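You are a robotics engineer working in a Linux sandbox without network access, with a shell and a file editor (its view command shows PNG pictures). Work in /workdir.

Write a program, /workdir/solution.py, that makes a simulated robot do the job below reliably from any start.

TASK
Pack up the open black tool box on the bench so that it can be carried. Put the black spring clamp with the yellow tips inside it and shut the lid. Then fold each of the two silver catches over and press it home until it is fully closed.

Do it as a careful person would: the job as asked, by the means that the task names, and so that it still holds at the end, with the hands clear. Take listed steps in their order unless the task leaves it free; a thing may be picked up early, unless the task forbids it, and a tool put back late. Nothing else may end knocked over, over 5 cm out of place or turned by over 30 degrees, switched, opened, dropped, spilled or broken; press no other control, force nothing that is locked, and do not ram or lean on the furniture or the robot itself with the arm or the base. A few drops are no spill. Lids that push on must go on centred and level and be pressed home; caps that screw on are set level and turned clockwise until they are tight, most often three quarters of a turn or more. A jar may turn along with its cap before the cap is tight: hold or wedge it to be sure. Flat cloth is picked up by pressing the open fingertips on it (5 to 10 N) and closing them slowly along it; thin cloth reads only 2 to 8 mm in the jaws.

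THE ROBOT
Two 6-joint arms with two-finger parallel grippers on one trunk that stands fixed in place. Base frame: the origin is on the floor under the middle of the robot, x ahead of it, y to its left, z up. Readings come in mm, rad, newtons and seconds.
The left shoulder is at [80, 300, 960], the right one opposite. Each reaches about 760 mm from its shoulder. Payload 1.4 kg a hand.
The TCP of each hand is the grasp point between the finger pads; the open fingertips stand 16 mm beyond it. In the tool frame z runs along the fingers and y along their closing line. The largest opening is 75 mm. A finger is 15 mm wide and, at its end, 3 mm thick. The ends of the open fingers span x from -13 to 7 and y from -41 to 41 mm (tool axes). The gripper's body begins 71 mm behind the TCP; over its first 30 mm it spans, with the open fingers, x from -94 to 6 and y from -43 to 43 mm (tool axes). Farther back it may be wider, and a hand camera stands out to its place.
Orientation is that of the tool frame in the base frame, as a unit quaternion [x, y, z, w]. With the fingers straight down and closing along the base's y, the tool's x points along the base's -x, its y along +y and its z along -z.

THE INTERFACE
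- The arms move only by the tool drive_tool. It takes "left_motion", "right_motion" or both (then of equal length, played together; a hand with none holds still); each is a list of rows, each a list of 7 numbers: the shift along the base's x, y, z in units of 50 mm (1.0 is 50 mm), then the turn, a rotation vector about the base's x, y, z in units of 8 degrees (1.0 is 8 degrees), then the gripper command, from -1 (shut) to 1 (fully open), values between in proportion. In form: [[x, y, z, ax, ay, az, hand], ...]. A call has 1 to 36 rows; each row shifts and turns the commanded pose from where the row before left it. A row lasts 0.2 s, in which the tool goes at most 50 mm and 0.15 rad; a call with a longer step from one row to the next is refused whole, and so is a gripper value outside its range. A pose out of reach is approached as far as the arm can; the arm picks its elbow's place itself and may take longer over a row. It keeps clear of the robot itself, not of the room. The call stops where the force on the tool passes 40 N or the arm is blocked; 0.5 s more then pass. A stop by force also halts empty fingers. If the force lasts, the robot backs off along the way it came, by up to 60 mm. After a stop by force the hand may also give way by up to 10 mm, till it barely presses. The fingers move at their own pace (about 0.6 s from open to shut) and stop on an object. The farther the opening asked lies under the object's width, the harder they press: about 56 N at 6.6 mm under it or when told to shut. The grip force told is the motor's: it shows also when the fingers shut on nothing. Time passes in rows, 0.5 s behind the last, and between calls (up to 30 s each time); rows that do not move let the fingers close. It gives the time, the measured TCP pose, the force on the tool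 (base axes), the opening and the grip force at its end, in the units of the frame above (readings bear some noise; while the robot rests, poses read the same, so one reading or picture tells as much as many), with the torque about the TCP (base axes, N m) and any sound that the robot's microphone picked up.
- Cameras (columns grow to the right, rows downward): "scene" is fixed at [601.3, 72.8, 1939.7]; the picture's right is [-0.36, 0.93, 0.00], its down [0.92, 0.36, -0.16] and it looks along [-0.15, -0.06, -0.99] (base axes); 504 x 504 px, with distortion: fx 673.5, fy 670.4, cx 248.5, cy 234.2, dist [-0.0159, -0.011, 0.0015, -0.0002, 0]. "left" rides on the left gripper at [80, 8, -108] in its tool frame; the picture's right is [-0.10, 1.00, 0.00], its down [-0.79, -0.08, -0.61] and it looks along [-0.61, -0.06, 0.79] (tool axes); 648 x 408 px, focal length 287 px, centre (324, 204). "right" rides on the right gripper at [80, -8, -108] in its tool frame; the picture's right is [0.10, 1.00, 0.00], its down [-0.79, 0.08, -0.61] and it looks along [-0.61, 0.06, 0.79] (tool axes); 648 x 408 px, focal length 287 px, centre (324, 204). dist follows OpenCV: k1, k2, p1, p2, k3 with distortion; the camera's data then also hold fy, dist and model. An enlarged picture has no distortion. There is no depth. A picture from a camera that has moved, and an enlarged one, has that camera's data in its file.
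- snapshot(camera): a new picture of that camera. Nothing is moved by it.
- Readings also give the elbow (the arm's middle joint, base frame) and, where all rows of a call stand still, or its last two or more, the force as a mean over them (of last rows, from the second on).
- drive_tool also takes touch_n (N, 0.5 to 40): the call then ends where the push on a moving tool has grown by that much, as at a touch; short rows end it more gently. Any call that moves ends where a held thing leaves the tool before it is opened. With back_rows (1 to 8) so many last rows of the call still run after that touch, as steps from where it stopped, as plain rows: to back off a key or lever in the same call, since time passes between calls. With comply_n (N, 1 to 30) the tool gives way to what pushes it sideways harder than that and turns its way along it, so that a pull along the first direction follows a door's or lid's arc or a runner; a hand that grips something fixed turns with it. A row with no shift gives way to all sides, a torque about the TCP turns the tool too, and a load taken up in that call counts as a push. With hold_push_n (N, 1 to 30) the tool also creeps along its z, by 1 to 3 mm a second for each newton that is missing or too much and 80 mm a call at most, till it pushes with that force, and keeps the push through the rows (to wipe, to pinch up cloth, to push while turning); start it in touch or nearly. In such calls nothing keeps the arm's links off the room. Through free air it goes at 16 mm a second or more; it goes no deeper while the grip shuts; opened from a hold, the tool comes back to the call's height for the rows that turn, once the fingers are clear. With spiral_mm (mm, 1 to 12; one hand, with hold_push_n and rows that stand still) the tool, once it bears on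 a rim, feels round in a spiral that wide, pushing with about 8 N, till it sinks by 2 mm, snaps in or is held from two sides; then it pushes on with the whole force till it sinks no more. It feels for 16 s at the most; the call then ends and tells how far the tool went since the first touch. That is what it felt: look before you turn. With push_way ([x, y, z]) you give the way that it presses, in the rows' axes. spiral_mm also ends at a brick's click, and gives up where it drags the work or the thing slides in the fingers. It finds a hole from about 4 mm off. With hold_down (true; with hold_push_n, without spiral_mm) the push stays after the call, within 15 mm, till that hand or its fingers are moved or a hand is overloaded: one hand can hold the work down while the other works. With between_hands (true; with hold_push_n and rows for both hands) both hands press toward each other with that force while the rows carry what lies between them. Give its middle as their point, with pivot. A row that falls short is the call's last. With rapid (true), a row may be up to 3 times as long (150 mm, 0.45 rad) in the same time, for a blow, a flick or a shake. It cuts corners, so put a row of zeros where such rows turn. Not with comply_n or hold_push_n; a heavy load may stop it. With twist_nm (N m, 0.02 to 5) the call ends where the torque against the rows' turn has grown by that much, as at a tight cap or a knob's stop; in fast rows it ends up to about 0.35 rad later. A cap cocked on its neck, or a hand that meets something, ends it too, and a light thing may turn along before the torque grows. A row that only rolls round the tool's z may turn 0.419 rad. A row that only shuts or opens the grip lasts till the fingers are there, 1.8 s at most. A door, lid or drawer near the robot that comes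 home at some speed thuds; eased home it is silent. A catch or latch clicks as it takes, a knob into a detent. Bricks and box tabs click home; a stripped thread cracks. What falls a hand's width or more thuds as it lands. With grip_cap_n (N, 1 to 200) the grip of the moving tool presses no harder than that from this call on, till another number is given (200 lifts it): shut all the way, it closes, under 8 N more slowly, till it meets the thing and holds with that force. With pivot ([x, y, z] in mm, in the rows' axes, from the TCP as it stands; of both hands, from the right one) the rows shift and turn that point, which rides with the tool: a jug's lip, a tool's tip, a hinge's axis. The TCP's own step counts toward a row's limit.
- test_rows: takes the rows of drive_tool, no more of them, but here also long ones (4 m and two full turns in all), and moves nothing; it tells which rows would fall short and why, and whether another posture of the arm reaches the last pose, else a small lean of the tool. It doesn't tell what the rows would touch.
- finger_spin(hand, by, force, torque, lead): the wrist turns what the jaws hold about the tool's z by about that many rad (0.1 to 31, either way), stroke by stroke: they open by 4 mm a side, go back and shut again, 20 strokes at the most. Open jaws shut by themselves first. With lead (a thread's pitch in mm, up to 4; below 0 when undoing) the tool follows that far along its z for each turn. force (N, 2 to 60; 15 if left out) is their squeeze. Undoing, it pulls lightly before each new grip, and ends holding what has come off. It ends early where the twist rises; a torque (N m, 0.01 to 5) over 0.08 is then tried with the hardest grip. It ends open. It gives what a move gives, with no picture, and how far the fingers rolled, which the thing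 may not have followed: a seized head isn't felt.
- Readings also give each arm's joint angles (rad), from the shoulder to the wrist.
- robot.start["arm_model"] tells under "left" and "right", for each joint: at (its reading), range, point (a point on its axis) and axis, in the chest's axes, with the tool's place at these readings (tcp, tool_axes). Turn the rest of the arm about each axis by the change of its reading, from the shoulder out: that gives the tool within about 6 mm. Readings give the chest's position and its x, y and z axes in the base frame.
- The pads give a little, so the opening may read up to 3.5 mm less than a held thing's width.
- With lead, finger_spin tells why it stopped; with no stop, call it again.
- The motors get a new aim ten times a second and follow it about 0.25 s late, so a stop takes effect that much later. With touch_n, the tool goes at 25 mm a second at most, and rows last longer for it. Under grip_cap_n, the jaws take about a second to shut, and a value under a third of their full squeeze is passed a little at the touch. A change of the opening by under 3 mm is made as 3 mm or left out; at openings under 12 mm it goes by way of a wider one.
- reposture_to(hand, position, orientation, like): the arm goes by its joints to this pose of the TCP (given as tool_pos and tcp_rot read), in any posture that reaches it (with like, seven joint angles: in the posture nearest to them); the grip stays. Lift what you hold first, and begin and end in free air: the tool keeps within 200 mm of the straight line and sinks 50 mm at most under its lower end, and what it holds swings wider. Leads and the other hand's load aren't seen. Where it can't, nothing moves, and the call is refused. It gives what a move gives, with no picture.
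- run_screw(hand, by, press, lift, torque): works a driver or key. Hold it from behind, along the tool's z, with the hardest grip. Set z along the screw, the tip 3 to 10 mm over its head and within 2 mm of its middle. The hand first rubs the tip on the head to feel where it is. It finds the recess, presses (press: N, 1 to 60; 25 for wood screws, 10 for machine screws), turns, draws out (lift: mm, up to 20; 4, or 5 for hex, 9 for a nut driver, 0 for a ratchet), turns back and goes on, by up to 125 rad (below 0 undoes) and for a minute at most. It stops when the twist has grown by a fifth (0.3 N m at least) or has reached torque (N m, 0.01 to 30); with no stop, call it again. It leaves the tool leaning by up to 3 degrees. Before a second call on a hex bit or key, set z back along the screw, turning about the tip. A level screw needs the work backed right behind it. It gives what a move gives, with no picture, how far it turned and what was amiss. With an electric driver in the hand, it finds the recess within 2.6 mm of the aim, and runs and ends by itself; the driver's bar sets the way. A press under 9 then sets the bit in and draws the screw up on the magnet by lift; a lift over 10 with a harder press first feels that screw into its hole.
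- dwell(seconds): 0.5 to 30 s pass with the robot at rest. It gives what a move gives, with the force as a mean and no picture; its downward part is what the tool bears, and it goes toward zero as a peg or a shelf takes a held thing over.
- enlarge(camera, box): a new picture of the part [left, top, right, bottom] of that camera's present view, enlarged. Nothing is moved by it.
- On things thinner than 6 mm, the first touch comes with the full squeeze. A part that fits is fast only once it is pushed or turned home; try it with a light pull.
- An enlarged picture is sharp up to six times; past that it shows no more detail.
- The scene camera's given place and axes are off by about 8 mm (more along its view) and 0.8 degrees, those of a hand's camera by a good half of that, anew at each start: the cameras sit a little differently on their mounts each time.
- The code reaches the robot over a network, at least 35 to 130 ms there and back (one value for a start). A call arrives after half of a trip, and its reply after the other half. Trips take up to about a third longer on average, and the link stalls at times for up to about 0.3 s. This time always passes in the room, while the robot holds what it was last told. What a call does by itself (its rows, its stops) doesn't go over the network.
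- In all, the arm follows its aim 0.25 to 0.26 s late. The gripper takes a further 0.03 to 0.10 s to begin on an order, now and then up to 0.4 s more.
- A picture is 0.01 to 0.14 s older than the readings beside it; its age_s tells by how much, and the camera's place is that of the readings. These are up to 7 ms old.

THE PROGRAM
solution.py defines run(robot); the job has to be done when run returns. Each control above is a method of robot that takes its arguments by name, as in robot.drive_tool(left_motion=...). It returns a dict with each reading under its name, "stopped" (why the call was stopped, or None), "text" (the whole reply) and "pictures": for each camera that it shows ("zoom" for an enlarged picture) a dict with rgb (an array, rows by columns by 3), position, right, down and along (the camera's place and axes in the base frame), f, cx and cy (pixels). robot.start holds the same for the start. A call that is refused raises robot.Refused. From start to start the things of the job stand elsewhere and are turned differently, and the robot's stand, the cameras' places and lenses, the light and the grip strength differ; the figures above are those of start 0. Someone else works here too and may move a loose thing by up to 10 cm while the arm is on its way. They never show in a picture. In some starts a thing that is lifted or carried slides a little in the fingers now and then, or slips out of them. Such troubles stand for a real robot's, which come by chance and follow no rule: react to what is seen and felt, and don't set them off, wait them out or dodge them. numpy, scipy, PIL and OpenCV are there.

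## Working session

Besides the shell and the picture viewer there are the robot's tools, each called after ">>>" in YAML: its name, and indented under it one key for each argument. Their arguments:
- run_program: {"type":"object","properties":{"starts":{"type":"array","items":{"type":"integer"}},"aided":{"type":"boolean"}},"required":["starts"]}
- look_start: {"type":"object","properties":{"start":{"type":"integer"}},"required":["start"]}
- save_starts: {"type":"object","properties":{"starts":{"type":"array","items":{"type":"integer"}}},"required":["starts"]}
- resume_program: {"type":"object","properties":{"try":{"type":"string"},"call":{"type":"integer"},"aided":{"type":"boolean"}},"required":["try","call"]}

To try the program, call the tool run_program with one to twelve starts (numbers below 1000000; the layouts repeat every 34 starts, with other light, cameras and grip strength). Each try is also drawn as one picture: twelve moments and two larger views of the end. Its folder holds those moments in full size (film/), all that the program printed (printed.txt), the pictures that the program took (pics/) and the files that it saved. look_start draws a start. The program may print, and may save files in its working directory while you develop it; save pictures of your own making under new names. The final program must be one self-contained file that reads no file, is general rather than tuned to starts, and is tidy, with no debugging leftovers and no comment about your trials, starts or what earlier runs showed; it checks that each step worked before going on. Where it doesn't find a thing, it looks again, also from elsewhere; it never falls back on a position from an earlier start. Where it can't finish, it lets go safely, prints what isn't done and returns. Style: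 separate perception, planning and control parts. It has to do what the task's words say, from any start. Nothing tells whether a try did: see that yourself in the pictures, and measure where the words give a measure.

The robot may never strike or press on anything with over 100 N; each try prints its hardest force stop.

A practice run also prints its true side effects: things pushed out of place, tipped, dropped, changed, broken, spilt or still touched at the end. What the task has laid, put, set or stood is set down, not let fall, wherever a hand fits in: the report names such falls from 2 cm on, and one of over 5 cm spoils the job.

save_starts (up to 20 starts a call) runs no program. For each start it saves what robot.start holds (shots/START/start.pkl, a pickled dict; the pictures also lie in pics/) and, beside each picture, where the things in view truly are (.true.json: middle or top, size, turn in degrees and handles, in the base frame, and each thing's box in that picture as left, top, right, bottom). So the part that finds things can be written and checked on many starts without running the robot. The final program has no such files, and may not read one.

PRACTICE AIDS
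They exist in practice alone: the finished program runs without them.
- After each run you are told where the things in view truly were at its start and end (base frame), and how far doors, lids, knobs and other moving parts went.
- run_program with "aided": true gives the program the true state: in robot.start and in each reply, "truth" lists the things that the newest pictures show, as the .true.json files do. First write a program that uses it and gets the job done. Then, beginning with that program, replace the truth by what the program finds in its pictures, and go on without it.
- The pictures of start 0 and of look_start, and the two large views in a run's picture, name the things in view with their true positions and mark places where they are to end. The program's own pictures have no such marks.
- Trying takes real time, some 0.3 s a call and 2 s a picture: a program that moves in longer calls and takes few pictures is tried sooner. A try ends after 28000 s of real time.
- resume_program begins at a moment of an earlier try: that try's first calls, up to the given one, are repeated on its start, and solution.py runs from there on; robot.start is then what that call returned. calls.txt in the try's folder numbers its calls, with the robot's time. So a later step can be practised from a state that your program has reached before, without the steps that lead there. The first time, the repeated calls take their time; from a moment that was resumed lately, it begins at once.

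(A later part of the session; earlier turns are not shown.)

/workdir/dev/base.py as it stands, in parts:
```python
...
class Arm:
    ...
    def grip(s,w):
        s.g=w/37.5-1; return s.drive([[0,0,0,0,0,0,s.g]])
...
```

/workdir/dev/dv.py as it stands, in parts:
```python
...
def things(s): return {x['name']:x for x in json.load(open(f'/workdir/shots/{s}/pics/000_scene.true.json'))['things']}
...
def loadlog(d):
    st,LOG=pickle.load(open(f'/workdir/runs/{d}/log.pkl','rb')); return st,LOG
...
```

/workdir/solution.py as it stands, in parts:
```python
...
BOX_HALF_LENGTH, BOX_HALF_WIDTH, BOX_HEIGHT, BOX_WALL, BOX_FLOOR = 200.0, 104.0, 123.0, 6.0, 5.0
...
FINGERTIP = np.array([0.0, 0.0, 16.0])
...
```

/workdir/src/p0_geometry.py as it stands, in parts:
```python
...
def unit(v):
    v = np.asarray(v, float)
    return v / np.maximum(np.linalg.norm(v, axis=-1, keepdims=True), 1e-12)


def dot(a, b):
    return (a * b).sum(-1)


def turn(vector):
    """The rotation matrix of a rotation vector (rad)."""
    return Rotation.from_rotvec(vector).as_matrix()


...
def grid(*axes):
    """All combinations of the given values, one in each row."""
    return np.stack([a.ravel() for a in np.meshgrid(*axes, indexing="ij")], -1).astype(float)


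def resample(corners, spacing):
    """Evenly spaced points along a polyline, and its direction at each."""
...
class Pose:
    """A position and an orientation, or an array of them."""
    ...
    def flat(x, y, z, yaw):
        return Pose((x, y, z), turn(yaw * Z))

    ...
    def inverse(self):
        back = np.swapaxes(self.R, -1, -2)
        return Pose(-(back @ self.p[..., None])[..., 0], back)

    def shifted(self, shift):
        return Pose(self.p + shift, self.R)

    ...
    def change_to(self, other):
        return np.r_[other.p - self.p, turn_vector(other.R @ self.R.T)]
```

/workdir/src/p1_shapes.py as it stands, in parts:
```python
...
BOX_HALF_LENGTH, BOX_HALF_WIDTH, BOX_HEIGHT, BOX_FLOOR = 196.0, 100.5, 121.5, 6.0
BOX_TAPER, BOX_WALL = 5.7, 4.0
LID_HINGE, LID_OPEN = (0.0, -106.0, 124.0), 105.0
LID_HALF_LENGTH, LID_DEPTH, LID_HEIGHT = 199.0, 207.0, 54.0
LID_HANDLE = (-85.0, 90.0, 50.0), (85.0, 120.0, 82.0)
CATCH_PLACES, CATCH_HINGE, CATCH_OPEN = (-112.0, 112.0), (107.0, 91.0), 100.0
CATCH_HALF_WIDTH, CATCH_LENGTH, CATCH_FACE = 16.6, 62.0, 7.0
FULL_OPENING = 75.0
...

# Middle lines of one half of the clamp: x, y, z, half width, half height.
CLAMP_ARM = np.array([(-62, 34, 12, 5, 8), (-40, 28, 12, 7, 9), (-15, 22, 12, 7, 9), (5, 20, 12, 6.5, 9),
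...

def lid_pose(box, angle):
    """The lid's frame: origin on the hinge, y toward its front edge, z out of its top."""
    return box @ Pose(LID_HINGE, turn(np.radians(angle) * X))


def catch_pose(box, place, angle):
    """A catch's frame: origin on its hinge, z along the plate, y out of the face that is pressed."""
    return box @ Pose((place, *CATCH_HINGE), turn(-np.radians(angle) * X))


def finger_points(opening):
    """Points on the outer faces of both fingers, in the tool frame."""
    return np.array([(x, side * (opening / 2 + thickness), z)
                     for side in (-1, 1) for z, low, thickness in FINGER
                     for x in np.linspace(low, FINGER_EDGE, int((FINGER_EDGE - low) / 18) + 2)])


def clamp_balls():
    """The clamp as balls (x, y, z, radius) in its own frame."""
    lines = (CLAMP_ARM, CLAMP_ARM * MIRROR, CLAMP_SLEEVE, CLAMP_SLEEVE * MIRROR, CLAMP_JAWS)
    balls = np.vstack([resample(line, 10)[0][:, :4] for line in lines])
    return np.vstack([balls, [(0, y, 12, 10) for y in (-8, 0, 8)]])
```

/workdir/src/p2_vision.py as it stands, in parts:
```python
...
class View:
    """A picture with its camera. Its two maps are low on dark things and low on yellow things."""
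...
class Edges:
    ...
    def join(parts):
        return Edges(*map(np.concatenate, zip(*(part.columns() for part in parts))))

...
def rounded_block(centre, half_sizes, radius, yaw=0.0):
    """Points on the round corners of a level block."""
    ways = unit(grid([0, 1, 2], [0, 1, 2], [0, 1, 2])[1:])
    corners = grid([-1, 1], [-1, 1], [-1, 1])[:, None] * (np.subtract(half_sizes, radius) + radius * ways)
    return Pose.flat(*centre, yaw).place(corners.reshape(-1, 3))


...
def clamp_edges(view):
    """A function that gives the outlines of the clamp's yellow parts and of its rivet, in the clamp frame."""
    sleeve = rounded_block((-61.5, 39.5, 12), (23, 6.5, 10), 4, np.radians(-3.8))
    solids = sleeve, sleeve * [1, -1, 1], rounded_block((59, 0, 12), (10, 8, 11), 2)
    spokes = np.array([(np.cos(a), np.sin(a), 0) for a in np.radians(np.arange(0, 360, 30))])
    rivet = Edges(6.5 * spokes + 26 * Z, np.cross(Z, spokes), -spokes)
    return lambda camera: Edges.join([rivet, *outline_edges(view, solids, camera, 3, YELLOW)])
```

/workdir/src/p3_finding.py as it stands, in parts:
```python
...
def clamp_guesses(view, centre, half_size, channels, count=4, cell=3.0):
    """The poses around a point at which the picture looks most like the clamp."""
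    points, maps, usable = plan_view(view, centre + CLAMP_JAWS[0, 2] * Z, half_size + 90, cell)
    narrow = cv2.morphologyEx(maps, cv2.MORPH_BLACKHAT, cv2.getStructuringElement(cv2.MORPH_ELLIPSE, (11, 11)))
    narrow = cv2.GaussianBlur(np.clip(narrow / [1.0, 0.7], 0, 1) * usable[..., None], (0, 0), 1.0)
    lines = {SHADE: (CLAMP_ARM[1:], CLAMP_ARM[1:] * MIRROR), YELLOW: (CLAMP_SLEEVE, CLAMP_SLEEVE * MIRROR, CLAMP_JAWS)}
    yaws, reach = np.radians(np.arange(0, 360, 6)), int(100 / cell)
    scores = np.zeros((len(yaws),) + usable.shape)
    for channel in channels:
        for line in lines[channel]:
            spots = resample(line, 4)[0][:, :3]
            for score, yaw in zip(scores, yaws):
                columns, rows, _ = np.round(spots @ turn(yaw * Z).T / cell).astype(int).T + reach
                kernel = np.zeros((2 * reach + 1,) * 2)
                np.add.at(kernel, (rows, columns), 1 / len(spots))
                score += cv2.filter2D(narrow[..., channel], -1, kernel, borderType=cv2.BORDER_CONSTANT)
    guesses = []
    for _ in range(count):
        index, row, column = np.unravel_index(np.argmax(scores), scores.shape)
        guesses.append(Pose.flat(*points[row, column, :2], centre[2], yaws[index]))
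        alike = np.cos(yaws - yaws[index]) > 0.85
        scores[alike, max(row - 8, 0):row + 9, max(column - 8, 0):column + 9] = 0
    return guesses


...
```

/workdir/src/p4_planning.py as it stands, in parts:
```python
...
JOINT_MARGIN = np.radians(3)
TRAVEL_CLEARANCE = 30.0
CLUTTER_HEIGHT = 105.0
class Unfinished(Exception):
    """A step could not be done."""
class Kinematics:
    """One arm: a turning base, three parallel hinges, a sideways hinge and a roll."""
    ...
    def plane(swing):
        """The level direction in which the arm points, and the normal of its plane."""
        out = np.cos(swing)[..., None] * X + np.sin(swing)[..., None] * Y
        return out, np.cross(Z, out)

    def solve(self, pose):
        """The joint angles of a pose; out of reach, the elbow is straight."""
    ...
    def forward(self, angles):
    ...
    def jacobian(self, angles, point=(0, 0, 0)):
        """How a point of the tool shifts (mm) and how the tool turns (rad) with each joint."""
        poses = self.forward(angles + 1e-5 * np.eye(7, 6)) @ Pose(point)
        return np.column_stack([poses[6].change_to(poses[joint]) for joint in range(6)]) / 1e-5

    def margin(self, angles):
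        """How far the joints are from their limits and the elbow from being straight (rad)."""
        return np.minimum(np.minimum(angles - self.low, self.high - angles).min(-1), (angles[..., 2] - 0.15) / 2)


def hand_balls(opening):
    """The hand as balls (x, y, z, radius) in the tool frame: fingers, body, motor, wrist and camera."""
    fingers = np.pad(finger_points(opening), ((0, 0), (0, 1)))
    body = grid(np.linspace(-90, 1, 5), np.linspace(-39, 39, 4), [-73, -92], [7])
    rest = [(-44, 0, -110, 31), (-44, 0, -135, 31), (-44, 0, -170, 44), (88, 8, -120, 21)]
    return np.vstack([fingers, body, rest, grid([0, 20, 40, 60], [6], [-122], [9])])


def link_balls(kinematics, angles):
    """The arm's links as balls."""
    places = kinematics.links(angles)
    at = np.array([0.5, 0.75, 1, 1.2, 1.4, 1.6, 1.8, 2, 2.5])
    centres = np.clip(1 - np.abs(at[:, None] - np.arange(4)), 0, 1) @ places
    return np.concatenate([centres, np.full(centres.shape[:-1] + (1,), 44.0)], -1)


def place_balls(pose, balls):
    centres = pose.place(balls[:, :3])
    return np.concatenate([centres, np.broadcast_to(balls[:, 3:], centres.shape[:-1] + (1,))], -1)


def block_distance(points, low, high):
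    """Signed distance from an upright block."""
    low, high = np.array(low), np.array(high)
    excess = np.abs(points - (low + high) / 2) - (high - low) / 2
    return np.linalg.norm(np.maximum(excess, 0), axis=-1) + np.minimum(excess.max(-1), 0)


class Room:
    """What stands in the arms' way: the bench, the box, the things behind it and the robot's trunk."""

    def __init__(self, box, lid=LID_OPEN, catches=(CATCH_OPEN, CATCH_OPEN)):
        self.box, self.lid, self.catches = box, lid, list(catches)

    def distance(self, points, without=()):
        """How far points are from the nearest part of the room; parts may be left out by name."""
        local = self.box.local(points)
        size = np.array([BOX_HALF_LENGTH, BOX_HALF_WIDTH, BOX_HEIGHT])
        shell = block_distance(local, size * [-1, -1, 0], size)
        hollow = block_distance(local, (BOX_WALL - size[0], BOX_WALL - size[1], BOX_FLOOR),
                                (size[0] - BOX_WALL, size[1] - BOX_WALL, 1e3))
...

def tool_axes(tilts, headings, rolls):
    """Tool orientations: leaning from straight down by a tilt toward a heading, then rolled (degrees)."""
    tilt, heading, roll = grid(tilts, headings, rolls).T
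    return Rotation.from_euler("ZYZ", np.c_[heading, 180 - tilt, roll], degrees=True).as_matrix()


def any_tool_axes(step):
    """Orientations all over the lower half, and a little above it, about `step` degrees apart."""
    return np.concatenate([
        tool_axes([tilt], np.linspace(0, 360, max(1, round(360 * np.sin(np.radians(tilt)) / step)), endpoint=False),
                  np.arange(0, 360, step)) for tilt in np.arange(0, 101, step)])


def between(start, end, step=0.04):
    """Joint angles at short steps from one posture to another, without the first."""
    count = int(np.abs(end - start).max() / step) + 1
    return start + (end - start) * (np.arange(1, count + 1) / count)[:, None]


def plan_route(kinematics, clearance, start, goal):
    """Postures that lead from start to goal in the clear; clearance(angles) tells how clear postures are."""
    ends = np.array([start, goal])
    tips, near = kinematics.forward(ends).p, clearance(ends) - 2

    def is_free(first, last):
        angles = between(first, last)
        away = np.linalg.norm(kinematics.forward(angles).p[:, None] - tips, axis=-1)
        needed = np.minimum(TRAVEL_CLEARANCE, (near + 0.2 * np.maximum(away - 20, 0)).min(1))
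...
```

```bash
cd /workdir
python3 - <<'E'
p=open('src/p2_vision.py').read()
a=p.index("    sleeve = rounded_block("); b=p.index("    spokes =")
p=p[:a]+'''    sleeve = rounded_block((-60.7, 38.2, 12), (24.9, 7.2, 7), 7, np.radians(-5.3))
    solids = sleeve, sleeve * [1, -1, 1], rounded_block((58.1, 0, 14), (10.4, 8.3, 9.3), 4)
'''+p[b:]
p=p.replace("6.5 * spokes + 26 * Z","6.6 * spokes + 21 * Z")
open('src/p2_vision.py','w').write(p)

p=open('src/p1_shapes.py').read()
a=p.index("# Middle lines"); b=p.index("def lid_pose")
p=p[:a]+'''# Middle lines of one half of the clamp: x, y, z and radius.
CLAMP_ARM = np.array([(-62, 34, 12, 6), (-40, 28.5, 12, 7), (-15, 22, 12, 7), (5, 20, 12, 6.5), (33, 19.5, 12, 6.5),
                      (47, 15.5, 12, 6.5)])
CLAMP_SLEEVE = np.array([(-83, 40.3, 12, 7), (-38, 36.1, 12, 7)])
CLAMP_JAWS = np.array([(49, 0, 12, 8.5), (68, 0, 12, 8.5)])
CLAMP_LEVEL = 12.0
MIRROR = np.array([1, -1, 1, 1])


'''+p[b:]
a=p.index("def clamp_balls")
p=p[:a]+'''def clamp_balls():
    """The clamp as balls (x, y, z, radius) in its own frame."""
    lines = (CLAMP_ARM, CLAMP_ARM * MIRROR, CLAMP_SLEEVE, CLAMP_SLEEVE * MIRROR, CLAMP_JAWS)
    return np.vstack([resample(line, 9)[0] for line in lines] + [(0, y, CLAMP_LEVEL, 10) for y in (-6, 6)])


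'''
open('src/p1_shapes.py','w').write(p)
p=open('src/p3_finding.py').read()
p=p.replace("CLAMP_JAWS[0, 2] * Z","CLAMP_LEVEL * Z")
open('src/p3_finding.py','w').write(p)

p=open('src/p4_planning.py').read()
a=p.index("def hand_balls("); b=p.index("def tool_axes(")
p=p[:a]+'''def hand_balls(opening):
    """The hand as balls (x, y, z, radius) in the tool frame: fingers, body, motor, wrist and camera."""
    fingers = np.pad(finger_points(opening), ((0, 0), (0, 1)))
    body = grid(np.linspace(-90, 1, 5), np.linspace(-39, 39, 4), [-73, -92], [7])
    rest = [(-44, 0, -110, 31), (-44, 0, -135, 31), (-44, 0, -170, 44), (88, 8, -120, 21)]
    return np.vstack([fingers, body, rest, grid([0, 20, 40, 60], [6], [-122], [9])])


ROUGH_HAND = np.array([(-10, 0, -20, 50), (-44, 0, -85, 70), (-44, 0, -170, 44), (88, 8, -120, 21)], float)
NO_BALLS = np.zeros((0, 4))


def place_balls(pose, balls):
    centres = pose.place(balls[:, :3])
    return np.concatenate([centres, np.broadcast_to(balls[:, 3:], centres.shape[:-1] + (1,))], -1)


def ball_gap(balls, others):
    """The least gap between two sets of balls."""
    apart = np.linalg.norm(balls[..., :, None, :3] - others[..., None, :, :3], axis=-1)
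    return (apart - balls[..., :, None, 3] - others[..., None, :, 3]).min((-1, -2))


def block_distance(points, low, high):
    """Signed distance from an upright block."""
    low, high = np.array(low), np.array(high)
    excess = np.abs(points - (low + high) / 2) - (high - low) / 2
    return np.linalg.norm(np.maximum(excess, 0), axis=-1) + np.minimum(excess.max(-1), 0)


class Arm:
    """What is known of one arm. `angles` are its readings and `aim` is the posture that it has been told to take.

    The hand truly lies off its readings by `shift` and by `wrist_error` in its last joints.
    """

    def __init__(self, start, side):
        self.side, self.kinematics = side, Kinematics(start, side)
        self.shift, self.wrist_error = np.zeros(3), np.zeros(6)
        self.read(start)
        self.aim, self.grip, self.load = self.angles, FULL_OPENING, NO_BALLS
        self.mount, self.mount_support = self.pose.inverse() @ View(start["pictures"][side]).pose, 0.0

    def read(self, reply):
        axes = Rotation.from_quat(reply[f"{self.side}_tcp_rot"]).as_matrix()
        self.angles = self.kinematics.solve(Pose(reply[f"{self.side}_tool_pos"], axes))
        self.opening = reply[f"{self.side}_grip_width"]

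    @property
    def pose(self):
        return self.pose_at(self.angles)

    def pose_at(self, angles):
        return Pose(self.kinematics.forward(angles).p + self.shift, self.kinematics.forward(angles + self.wrist_error).R)

    def angles_for(self, pose):
        axes = self.kinematics.forward(self.kinematics.solve(pose) - self.wrist_error).R
        return self.kinematics.solve(Pose(pose.p - self.shift, axes))

    def correct(self, pose):
        """Takes this as the hand's true pose at its present readings."""
        change = self.kinematics.forward(self.angles).change_to(pose)
        axes = self.kinematics.jacobian(self.angles)[3:, 3:]
        self.shift = change[:3]
        self.wrist_error[3:] = np.linalg.solve(axes.T @ axes + 0.01 * np.eye(3), axes.T @ change[3:])

    def balls(self, angles, hand):
        """The arm's links and the given balls of its hand, in these postures."""
        at = np.array([0.5, 0.75, 1, 1.2, 1.4, 1.6, 1.8, 2, 2.5])
        centres = np.clip(1 - np.abs(at[:, None] - np.arange(4)), 0, 1) @ self.kinematics.links(angles) + self.shift
        links = np.concatenate([centres, np.full(centres.shape[:-1] + (1,), 44.0)], -1)
        return np.concatenate([place_balls(self.pose_at(angles), hand), links], -2)


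class Room:
    """What stands in an arm's way: the bench, the box, the clamp, the things behind the box and the robot."""

    def __init__(self, arms, box):
        self.arms, self.box, self.clamp = arms, box, None
        self.lid, self.catches = LID_OPEN, [CATCH_OPEN, CATCH_OPEN]

    def distance(self, points, without=()):
        """How far points are from the nearest part of the room; parts may be left out by name."""
        local = self.box.local(points)
        size = np.array([BOX_HALF_LENGTH, BOX_HALF_WIDTH, BOX_HEIGHT])
        inner = size[:2] - BOX_WALL - BOX_TAPER / 2
        cover = lid_pose(Pose(), self.lid).local(local)
        parts = {
            "bench": local[..., 2],
            "box": np.maximum(block_distance(local, size * [-1, -1, 0], size),
                              -block_distance(local, (*-inner, -1e3), (*inner, 1e3))),
            "lid": np.minimum(block_distance(cover, (-LID_HALF_LENGTH, 2, 0), (LID_HALF_LENGTH, LID_DEPTH, LID_HEIGHT)),
                              block_distance(cover, *LID_HANDLE)),
            "clutter": np.minimum(block_distance(local, (-600, -900, 0), (600, -size[1] - 60, CLUTTER_HEIGHT)),
                                  block_distance(local, (size[0] + 20, -900, 0), (600, 0, CLUTTER_HEIGHT))),
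            "trunk": block_distance(points, (-150, -400, 0), (130, 400, 930)),
        }
        for index, (place, angle) in enumerate(zip(CATCH_PLACES, self.catches)):
            plate = catch_pose(Pose(), place, angle).local(local)
            parts[f"catch {index}"] = block_distance(plate, (-CATCH_HALF_WIDTH - 2, 0, -8),
                                                     (CATCH_HALF_WIDTH + 2, CATCH_FACE + 6, CATCH_LENGTH + 4))
        if self.clamp is not None:
            parts["clamp"] = block_distance(self.clamp.local(points), (-86, -47, 0), (69, 47, 24))
        return np.min([distance for name, distance in parts.items() if name not in without], axis=0)

    def gap(self, balls, without=()):
        return (self.distance(balls[..., :3], without) - balls[..., 3]).min(-1)

    def clearance(self, arm, angles, hand=None, without=()):
        """How clear of the room and of the other arm these postures are, by default with the hand as it is."""
        if hand is None:
            hand = np.vstack([hand_balls(max(arm.opening, arm.grip)), arm.load])
        other = self.arms[arm is self.arms[0]]
        apart = ball_gap(arm.balls(angles, ROUGH_HAND), other.balls(other.angles, ROUGH_HAND))
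        return np.minimum(self.gap(arm.balls(angles, hand), without), apart - 10)


'''+p[b:]
a=p.index("def plan_route(")
p=p[:a]+'''def plan_route(room, arm, goal):
    """Postures through which the arm gets to a goal posture in the clear."""
    start, kinematics = arm.angles, arm.kinematics
    ends = np.array([start, goal])
    tips, near = kinematics.forward(ends).p, room.clearance(arm, ends) - 2

    def is_free(first, last):
        angles = between(first, last)
        away = np.linalg.norm(kinematics.forward(angles).p[:, None] - tips, axis=-1)
        needed = np.minimum(TRAVEL_CLEARANCE, (near + 0.2 * np.maximum(away - 20, 0)).min(1))
        return all((room.clearance(arm, angles[part::4]) > needed[part::4]).all() for part in range(min(4, len(angles))))

    if is_free(start, goal):
        return [goal]
    random = np.random.default_rng(0)
    stops = start + random.random((1500, 1)) * (goal - start)
    stops += random.normal(size=stops.shape) * random.uniform(0.05, 0.6, (len(stops), 1))
    stops = stops[kinematics.margin(stops) > JOINT_MARGIN]
    stops = stops[room.clearance(arm, stops) > TRAVEL_CLEARANCE]
    detour = (np.linalg.norm(stops[:, None] - ends, axis=-1)
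              + np.linalg.norm(kinematics.forward(stops).p[:, None] - tips, axis=-1) / 200).sum(1)
    after_start, before_goal = [], []
    for stop in stops[np.argsort(detour)]:
        reached, leads_on = is_free(start, stop), is_free(stop, goal)
        if reached and leads_on:
            return [stop, goal]
        if reached or leads_on:
            for other in (before_goal if reached else after_start)[:12]:
                if is_free(stop, other):
                    return [stop, other, goal] if reached else [other, stop, goal]
            (after_start if reached else before_goal).append(stop)
    raise Unfinished(f"no free way for the {arm.side} arm")
'''
open('src/p4_planning.py','w').write(p)
E
mv src/p6_control.py dev/old_control.py
cd dev; cat > t.py <<'E'
from dv import *
st=start(0); arms=[Arm(st,'left'),Arm(st,'right')]
arms[0].angles=np.radians([40,0,60,80,0,0]); 
for side in (1,):
 arm=arms[side]
 for bx in (520,570,620):
  for by in (15,-35,-85):
    room=Room(arms,Pose((bx,by,860))); TH=np.linspace(105,10,8)
    G=grid([110,130,150,170,185],np.arange(-60,61,10),np.arange(-60,61,10),[-1,1],[-10,0,10]); u,a0,a1,fl,be=G.T
    M=[];C=[];Q=[]
    for th in TH:
        f=(105-th)/95; al=np.radians(a0+(a1-a0)*f); z=np.c_[np.cos(al),np.sin(al),0*al]; y=fl[:,None]*Z; R=np.stack([np.cross(y,z),y,z],-1)
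        R=turn(np.radians(be)[:,None]*np.cross(Z,z))@R
        q=arm.angles_for(lid_pose(room.box,th)@Pose(np.c_[0*u-199+15,u,0*u+28],R)); Q.append(q); M.append(arm.kinematics.margin(q))
    m=np.degrees(np.min(M,0)); ok=m>0
    for th,q in zip(TH,Q):
        room.lid=th; C.append(room.clearance(arm,q[ok],without=('lid',)))
    c=np.min(C,0) if ok.any() else 0; sc=np.minimum(m[ok],12)+np.minimum(c,6)*2-.05*(abs(a0)+abs(a1))[ok]-.3*abs(be[ok])+.03*u[ok]
    if ok.any():
        i=np.argmax(sc); print(bx,by,ok.sum(),G[ok][i],m[ok][i].round(1),c[i].round(1),np.degrees(Q[0][ok][i]).round(),np.degrees(Q[-1][ok][i]).round())
    else: print(bx,by,'none',m.max())
E
python3 t.py
```

```text
520 15 668 [185.   0.   0.  -1.   0.] 12.3 17.3 [ 48. -42. 123.  10.  48. -15.] [ 76.  31.  91. -32.  76.  80.]
520 -35 761 [185.   0.   0.  -1.   0.] 14.1 17.3 [ 34. -51. 124.  16.  34. -15.] [ 74.  22. 105. -37.  74.  80.]
520 -85 819 [185.   0.   0.  -1.   0.] 16.4 17.3 [ 12. -56. 125.  21.  12. -15.] [ 72.  14. 117. -41.  72.  80.]
570 15 841 [185.   0.   0.  -1.   0.] 18.4 17.3 [ 38. -33. 119.   4.  38. -15.] [ 70.  34.  87. -30.  70.  80.]
570 -35 868 [185.   0.   0.  -1.   0.] 20.8 17.3 [ 24. -40. 122.   8.  24. -15.] [ 67.  25. 100. -36.  67.  80.]
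570 -85 892 [185.   0.   0.  -1.   0.] 23.8 17.3 [  8. -43. 123.  10.   8. -15.] [ 64.  17. 112. -40.  64.  80.]
620 15 997 [185.   0.   0.  -1.   0.] 24.0 17.3 [ 30. -23. 114.  -1.  30. -15.] [ 64.  38.  80. -28.  64.  80.]
620 -35 1060 [185.   0.   0.  -1.   0.] 26.9 17.3 [ 19. -28. 117.   1.  19. -15.] [ 61.  29.  94. -33.  61.  80.]
620 -85 1109 [185.   0.   0.  -1.   0.] 30.4 17.3 [  6. -31. 118.   3.   6. -15.] [ 58.  22. 106. -38.  58.  80.]
```

```bash
cd /workdir/dev; cat > t.py <<'E'
from dv import *
for d in ('010_start0','010_start1','010_start5','010_start9'):
    st,LOG=loadlog(d); k=Kinematics(st,'left'); E=[];D=[]; prev=None
    for e in LOG:
        if e['side']!='left': continue
        a=k.solve(Pose(*e['aim']))
        if prev is not None and e['tag'] not in ('end',): E.append(np.degrees(e['q']-a)); D.append(np.degrees(a-prev))
        prev=a
    E,D=np.array(E),np.array(D)
    for j in range(6): o=np.argsort(D[:,j]); print(d[-1],j,' '.join(f'{a:.0f}:{b:.2f}' for a,b in zip(D[o,j],E[o,j])))
    if d[-1]=='1': break
E
python3 t.py
```

```text
0 0 -32:0.28 -21:0.03 -19:0.22 -6:0.02 -5:0.23 3:-0.20 16:-0.13 17:-0.23 86:0.03
0 1 -25:0.91 -4:0.46 0:-0.70 0:-0.17 0:-0.26 2:-0.56 21:-0.48 22:-0.21 40:-0.77
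0 2 -61:0.94 -27:-0.49 -18:1.02 -6:0.02 -5:-0.18 -3:0.23 -0:-0.26 17:-0.05 22:-1.00
0 3 -20:0.59 -13:-0.26 -2:-0.40 1:0.47 1:0.83 4:-0.40 8:-0.52 9:-0.97 50:-0.43
0 4 -48:0.55 -25:0.52 -14:0.21 -8:0.59 -3:0.21 16:-0.43 16:-0.62 43:-0.44 78:-0.39
0 5 -151:0.05 -105:0.61 -93:0.25 -16:0.09 -1:0.24 -1:-0.39 21:0.55 30:0.03 143:-0.39
1 0 -41:0.05 -16:0.37 -9:0.26 -7:0.17 -4:0.18 -1:0.13 7:0.01 12:-0.27 95:-1.36
1 1 -22:2.45 -18:0.45 -3:-0.24 -2:0.44 1:-0.35 5:-0.26 13:-0.82 18:-0.95 23:-0.38
1 2 -22:-0.09 -20:0.70 -18:-2.50 -18:0.96 -8:0.38 -3:0.10 1:0.12 2:0.50 17:0.21
1 3 -21:0.38 -10:0.63 -6:0.31 -3:-0.13 7:-0.01 9:0.08 14:-0.25 17:-0.65 20:1.42
1 4 -38:0.65 -15:0.39 -11:0.38 -9:0.66 -6:0.68 4:-0.39 12:-0.68 34:-0.17 104:-1.96
1 5 -84:-1.18 -84:0.15 -83:0.38 -45:0.52 -25:0.38 -9:0.08 20:-0.46 28:-0.48 131:-0.22
```

```bash
cd /workdir; cat > src/p5_moves.py <<'E'


def best_first(scores, count):
    """The indices of the highest finite scores."""
    order = np.argsort(-scores)[:count]
    return order[np.isfinite(scores[order])]


def ease(arm, angles):
    """A score for postures: higher away from the joints' limits, and minus infinity too near to them."""
    margin = arm.kinematics.margin(angles)
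    return np.where(margin > JOINT_MARGIN, np.minimum(np.degrees(margin), 10.0), -np.inf)


def plan_look(room, arm, target, distance, way):
    """A posture from which the hand's camera sees a point over its fingers, looking about along `way`."""
    axes = any_tool_axes(10)
    sights = axes @ arm.mount.R @ unit((0, -0.25, 1))
    angles = arm.angles_for(Pose(target - distance * sights - axes @ arm.mount.p, axes))
    scores = ease(arm, angles) + 60 * dot(sights, unit(way)) - np.linalg.norm(angles - arm.angles, axis=1)
    for index in best_first(scores, 400):
        if room.clearance(arm, angles[index], hand_balls(FULL_OPENING)) > TRAVEL_CLEARANCE + 10:
            return angles[index]
    raise Unfinished(f"the {arm.side} hand finds no place to look from")


def raised(arm, pose, height):
    """The posture above a pose, the tool leaning outward as little as the arm's reach asks."""
    _, normal = arm.kinematics.plane(arm.angles_for(pose)[0])
    leans = np.radians(np.arange(0, 50, 4))[:, None]
    angles = arm.angles_for(Pose(pose.p + height * Z + 0 * leans, turn(-leans * normal) @ pose.R))
    return angles[np.argmax(arm.kinematics.margin(angles) > JOINT_MARGIN)]


# Places to grip the clamp: x, y, heading of the closing line, width, half the span of the contacts, opening, merit.
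GRIPS = np.array([(16, 0, 90, 53, 20, 75, 0), (58, 0, 90, 17, 0, 42, -9),
                  (-25, 24.5, 75, 14, 0, 40, -4), (-25, -24.5, 105, 14, 0, 40, -4),
                  (-48, 34, 81, 21, 3, 46, -5), (-48, -34, 99, 21, 3, 46, -5),
                  (-66, 37.5, 83, 16, 0, 42, -8), (-66, -37.5, 97, 16, 0, 42, -8)], float)
PAD_MIDDLE, TIP_HEIGHT = -2.0, 1.5


class Grasp:
    """A way to take the clamp: down at `wide` with the fingers open, then at `snug` with them nearly shut."""

    def __init__(self, grip, wide, snug, clamp):
        self.width, self.opening = grip[3], grip[5]
        self.wide, self.snug, self.held = wide, snug, snug.inverse() @ clamp

    def above(self, arm, height):
        """The posture on the way in that lies this far off, halfway between straight up and straight back."""
        return raised(arm, self.wide.shifted(height * (unit(Z - self.wide.R[:, 2]) - Z)), height)


def hand_at_bench(axes, spot, opening):
    """Hand poses with a spot of the clamp between the pads and the lowest fingertip just above the bench."""
    lowest = ((finger_points(opening) - PAD_MIDDLE * X) @ axes[:, 2].T).min(0)
    along = (CLAMP_LEVEL + lowest - TIP_HEIGHT) / axes[:, 2, 2]
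    return Pose(spot - PAD_MIDDLE * axes[..., 0] - along[:, None] * axes[..., 2], axes), FINGERTIP[2] - along


def grasp_options(room, arm, grip, litter):
    """Scored grasps at one place of the clamp. A hand that closes askew turns the clamp by that much."""
    x, y, heading, width, span, opening, merit = grip
    skew, flip, lean, pitch = grid(np.arange(-30, 31, 7.5) if span < 10 else [0], [0, 180], np.arange(-28, 29, 4),
                                   np.arange(-56, 57, 7)).T
    yaws = np.degrees(room.clamp.yaw) + heading - 90 + skew + flip
    axes = Rotation.from_euler("ZXY", np.c_[yaws, lean, 180 + pitch], degrees=True).as_matrix()
    spot = room.clamp.at((x, y, CLAMP_LEVEL))
    (wide, _), (snug, depth) = hand_at_bench(axes, spot, opening), hand_at_bench(axes, spot, width + 8)
    depth -= span * np.abs(np.sin(np.radians(lean)))
    angles = arm.angles_for(wide)
    scores = (merit + 0.7 * ease(arm, angles) - (0.25 + span / 40) * np.abs(lean) - 0.12 * np.abs(skew)
              - 0.05 * np.abs(pitch) - 0.5 * np.linalg.norm(angles - arm.angles) ** 0 + np.where(depth > 4, 0, -np.inf))
    chosen = best_first(scores, 120)
    turned = turn(np.radians(skew[chosen])[:, None] * Z)
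    clamps = Pose(spot + turned @ (room.clamp.p - spot), turned @ room.clamp.R)
    fingers, own = place_balls(wide[chosen], hand_balls(opening)), clamp_balls()
    beside = ball_gap(fingers, place_balls(room.clamp, own))
    around = room.clearance(arm, angles[chosen], hand_balls(opening), without=("bench", "clamp"))
    over = room.gap(arm.balls(angles[chosen], hand_balls(opening)[len(finger_points(opening)):]), without=("clamp",))
    swept = room.gap(place_balls(clamps, own), without=("bench", "clamp")) - room.gap(place_balls(room.clamp, own), ("bench", "clamp")).clip(None, 10)
    scores = (scores[chosen] + np.minimum(beside, 9) + 0.4 * np.minimum(np.minimum(around, over), 20)
              + 1.5 * np.minimum(ball_gap(fingers, litter), 8) + np.minimum(ball_gap(place_balls(clamps, own), litter), 0))
    fit = (beside > 3) & (around > 6) & (over > 8) & (swept > -1)
    return [(score, Grasp(grip, wide[index], snug[index], clamps[rank]))
            for rank, (index, score) in enumerate(zip(chosen, scores)) if fit[rank]]


def plan_grasp(room, arm, litter):
    """The best grasp from which the clamp can also be laid in the box; `litter` is what else lies near it."""
    options = sorted((option for grip in GRIPS for option in grasp_options(room, arm, grip, litter)),
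                     key=lambda option: -option[0])
    best_score, best, tried = -np.inf, None, 0
    for score, grasp in options:
        if score < best_score or (best and tried > 25):
            break
        way_in = np.array([grasp.above(arm, height) for height in (20, 45, 70)])
        if (np.isfinite(ease(arm, way_in)).all()
                and (room.clearance(arm, way_in, hand_balls(grasp.opening), without=("clamp",)) > 6).all()):
            tried += 1
            cost, _, _ = plan_laying(room, arm, grasp.held, grasp.width)
            if score - cost > best_score:
                best_score, best = score - cost, grasp
    if best is None:
        raise Unfinished("the clamp lies where the hand cannot take it")
    best.score = best_score
    return best


def plan_laying(room, arm, held, width):
    """Where to lay the held clamp in the box: a cost, the hand's pose there and its posture over the rim."""
    tilts = np.vstack([[0, 0, 0]] + [np.radians(tilt) * turn(heading * Z) @ X for tilt in (7, 14, 24)
                                     for heading in np.arange(8) * np.pi / 4])
    x, y, yaw, tilt = grid(np.arange(-110, 61, 24), [-20, 5, 30], np.arange(24) * np.pi / 12, range(len(tilts))).T
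    tilts = tilts[tilt.astype(int)]
    axes = turn(tilts) @ turn(yaw[:, None] * Z)
    load = place_balls(held, clamp_balls())
    lowest = np.vstack([clamp_balls()[:, :3], held.local(finger_points(width))]) @ axes[:, 2].T
    lowest[:len(load)] -= CLAMP_LEVEL
    hands = room.box @ Pose(np.c_[x, y, BOX_FLOOR - lowest.min(0)], axes) @ held.inverse()
    angles = arm.angles_for(hands)
    walls = np.abs(Pose(np.c_[x, y, 0 * x], axes).place([(-85, 47, 12), (-85, -47, 12), (69, 0, 12)])[..., :2]).max(1)
    room_left = (np.array([BOX_HALF_LENGTH, BOX_HALF_WIDTH]) - BOX_TAPER - BOX_WALL - walls).min(1)
    costs = (0.5 * (10 - ease(arm, angles)) + 0.4 * np.degrees(np.linalg.norm(tilts, axis=1))
             + 0.3 * np.maximum(28 - room_left, 0) + 0.5 * np.linalg.norm(angles - arm.angles, axis=1))
    chosen = best_first(-costs, 250)
    hand = np.vstack([hand_balls(min(width + 20, FULL_OPENING)), load])
    gaps = room.clearance(arm, angles[chosen], hand, without=("bench", "clamp"))
    costs = np.where(gaps > 10, costs[chosen] + 0.3 * np.maximum(28 - gaps, 0), np.inf)
    for rank in best_first(-costs, 20):
        pose = hands[chosen[rank]]
        entry = raised(arm, pose, BOX_HEIGHT + 40)
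        way = between(angles[chosen[rank]], entry, 0.1)
        if np.isfinite(ease(arm, entry)) and (room.clearance(arm, way, hand, without=("bench", "clamp")) > 10).all():
            return costs[rank], pose, entry
    return np.inf, None, None


def plan_straddle(room, arm):
    """Hand poses that take the lid's near end between the open fingers and go down with it; the first and
    the last lie beside the box."""
    axes = np.column_stack([Y, Z, X])
    best_score, best = -np.inf, None
    for reach, flip in grid([175, 155, 135], [1, -1]):
        inside = Pose((14 - LID_HALF_LENGTH, reach, LID_HEIGHT / 2 + 1), axes * [flip, flip, 1])
        last = np.degrees((FULL_OPENING / 2 - inside.p[2] + 18) / reach)
        poses = [lid_pose(room.box, angle) @ inside for angle in np.linspace(room.lid, last, 20)]
        back = -55 * room.box.R[:, 0]
        poses = [poses[0].shifted(back), *poses, poses[-1].shifted(back)]
        angles = np.array([arm.angles_for(pose) for pose in poses])
        score = ease(arm, angles).min() + reach / 20
        if score > best_score and room.clearance(arm, angles, hand_balls(FULL_OPENING), without=("lid",)).min() > 2:
            best_score, best = score, poses
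    if best is None:
        raise Unfinished("the lid is out of reach")
    return best


def plan_touch(room, arm, stages, way):
    """The tool's axes for taking the shut fingertips through stages, pointing along `way` as well as can be.

    A stage is a place of the fingertips, the room as it then is and the names of the parts that they may touch.
    """
    axes = any_tool_axes(7.5)
    axes = axes[axes[..., 2] @ way > 0.4]
    postures = [arm.angles_for(Pose(tip - axes @ FINGERTIP, axes)) for tip, _, _ in stages]
    scores = 40 * axes[..., 2] @ way + np.min([ease(arm, angles) for angles in postures], axis=0)
    chosen = best_first(scores, 600)
    hand = hand_balls(0)
    behind = hand[hand[:, 2] < -5]
    gaps = np.min([np.minimum(room.clearance(arm, angles[chosen], hand, touched), room.clearance(arm, angles[chosen], behind) + 4)
                   for angles, (_, room, touched) in zip(postures, stages)], axis=0)
    for rank in best_first(np.where(gaps > 5, scores[chosen] + 0.6 * np.minimum(gaps, 14), -np.inf), 1):
        return axes[chosen[rank]]
    raise Unfinished(f"the {arm.side} fingertips do not reach their place")
E
cd dev; cat > t.py <<'E'
from dv import *
def tclamp(t): return Pose.flat(*t['handles'][0][:2],860,np.radians(t['yaw']))@Pose((43,0,0))
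def pen(box): return place_balls(box,np.array([(160,y,9,9) for y in range(125,250,8)],float))
for s in range(34):
    st=start(s); T=things(s); arms=[Arm(st,'left'),Arm(st,'right')]; L=arms[0]
    arms[1].angles=np.radians([-20,-10,90,85,0,0]); room=Room(arms,Pose((*T['tool box']['centre'][:2],860.))); room.clamp=tclamp(T['spring clamp'])
    t=time.time(); L.angles=plan_look(room,L,room.box.at((0,100,80)),450,(.3,-1,-.6))
    try: g=plan_grasp(room,L,pen(room.box))
    except Unfinished as e: print(s,e); continue
    c,p,en=plan_laying(room,L,g.held,g.width); cl=g.snug@g.held; lay=room.box.inverse()@p@g.held
    print(s,room.clamp.p[:2].round(),round(np.degrees(room.clamp.yaw)),'site',g.held.inverse().p[:2].round(),'lean',round(np.degrees(np.arcsin(g.snug.R[2,1]))),'tilt',round(np.degrees(np.arccos(-g.snug.R[2,2]))),'skew',round((np.degrees(cl.yaw-room.clamp.yaw)+180)%360-180),'score',round(g.score,1),'lay',round(c,1),lay.p[:2],round(np.degrees(lay.yaw)),round(np.degrees(np.arccos(min(1,lay.R[2,2])))),round(time.time()-t,1))
E
python3 t.py
```

```text
0 [595. 241.] -115 site [-48. -35.] lean 4 tilt 15 skew 0 score 25.3 lay 3.2 [-62. -20.] -150 0 2.4
1 [534. 146.] 126 site [24. -0.] lean 0 tilt 42 skew 0 score 30.9 lay 2.5 [34.  5.] 180 0 1.3
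2 [641. 222.] 98 site [-39.  33.] lean 4 tilt 42 skew 15 score 19.2 lay 3.7 [-38.  30.] 165 0 2.1
3 [570. 228.] -12 site [ 8. -0.] lean 0 tilt 42 skew 0 score 31.9 lay 1.5 [10.  5.] 0 0 0.8
4 [575. 187.] -6 site [10.  1.] lean -4 tilt 21 skew 0 score 15.9 lay 11.9 [-14. -20.] -13 24 2.2
5 [560. 140.] 143 site [24.  0.] lean 0 tilt 42 skew 0 score 30.9 lay 2.5 [34.  5.] 180 0 1.1
6 [552. 198.] 148 site [24. -0.] lean 0 tilt 42 skew 0 score 30.4 lay 3.0 [34.  5.] 180 0 1.5
7 [665. 218.] 77 site [59.  5.] lean 24 tilt 25 skew -8 score 4.0 lay 12.6 [-86.   5.] 90 7 2.1
8 [552. 118.] -24 site [-32.  26.] lean 0 tilt 35 skew 0 score 27.7 lay 2.1 [58.  5.] 15 0 2.4
9 [605. 240.] 124 site [24.  0.] lean 0 tilt 42 skew 0 score 31.9 lay 1.5 [34.  5.] 180 0 0.7
10 [635. 174.] 0 site [ 7. -0.] lean 0 tilt 49 skew 0 score 26.8 lay 1.5 [10.  5.] 0 0 2.3
11 [630. 142.] -8 site [7. 0.] lean 0 tilt 49 skew 0 score 27.0 lay 1.3 [10.  5.] 0 0 2.2
12 [508. 203.] 137 site [23. -0.] lean 0 tilt 35 skew 0 score 32.4 lay 1.3 [34.  5.] 180 0 1.0
13 [595. 224.] -64 site [8. 0.] lean 0 tilt 42 skew 0 score 29.2 lay 4.2 [10.  5.] 0 7 1.3
14 the clamp lies where the hand cannot take it
15 [522. 244.] 165 site [21.  0.] lean 0 tilt 21 skew 0 score 33.1 lay 1.4 [10.  5.] 180 0 1.0
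16 [584. 159.] -160 site [-17.  22.] lean 0 tilt 42 skew -15 score 25.8 lay 1.8 [-14.   5.] 180 0 1.9
17 [537. 204.] 30 site [12.  1.] lean -4 tilt 15 skew 0 score 16.7 lay 11.4 [-38. -20.] -14 14 2.3
18 [651. 153.] 8 site [-33.  27.] lean 0 tilt 42 skew 8 score 20.7 lay 7.6 [ 34. -20.] 0 7 2.3
19 [666. 276.] -176 site [24. -0.] lean 0 tilt 42 skew 0 score 29.2 lay 4.2 [34.  5.] 180 7 0.5
20 [590. 156.] -74 site [-56. -35.] lean 0 tilt 42 skew 0 score 22.5 lay 5.9 [ 58. -20.] -30 7 2.4
21 [673. 178.] 85 site [60.  6.] lean 28 tilt 28 skew -15 score 1.8 lay 13.9 [-14.   5.] 90 7 2.9
22 [487. 136.] 15 site [12.  1.] lean -4 tilt 15 skew 0 score 20.7 lay 8.3 [-38.   5.] 0 7 2.2
23 [564. 240.] -155 site [-20. -23.] lean 0 tilt 21 skew 0 score 28.4 lay 2.1 [-38.   5.] 165 0 2.3
24 [534. 182.] 156 site [24.  0.] lean 0 tilt 42 skew 0 score 27.9 lay 5.5 [10.  5.] 165 0 2.4
25 [481.  98.] 178 site [18.  0.] lean 0 tilt 0 skew 0 score 20.5 lay 14.6 [-62.   5.] 30 14 2.5
26 [502. 217.] 95 site [21. -0.] lean 0 tilt 21 skew 0 score 33.1 lay 1.4 [10.  5.] 180 0 1.4
27 [482. 209.] 160 site [23. -0.] lean 0 tilt 35 skew 0 score 32.4 lay 1.3 [34.  5.] 180 0 1.2
28 [662.  93.] -3 site [-33.  27.] lean -4 tilt 42 skew 0 score 16.5 lay 11.9 [34.  5.] 15 14 2.2
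29 [545.  98.] -54 site [-33.  27.] lean 0 tilt 42 skew 0 score 27.3 lay 2.1 [58.  5.] 15 0 2.4
30 [562. 261.] 135 site [24. -0.] lean 0 tilt 42 skew 0 score 31.9 lay 1.5 [34.  5.] 180 0 1.0
31 [582. 204.] -69 site [-56. -35.] lean 0 tilt 42 skew 0 score 23.7 lay 4.7 [ 58. -20.] -30 0 2.5
32 [565. 134.] -173 site [24. -0.] lean 0 tilt 42 skew 0 score 30.8 lay 2.5 [34.  5.] 180 0 1.0
33 [492. 126.] 30 site [12.  0.] lean 0 tilt 14 skew 0 score 19.0 lay 12.5 [-14. -20.] -13 24 2.5
```

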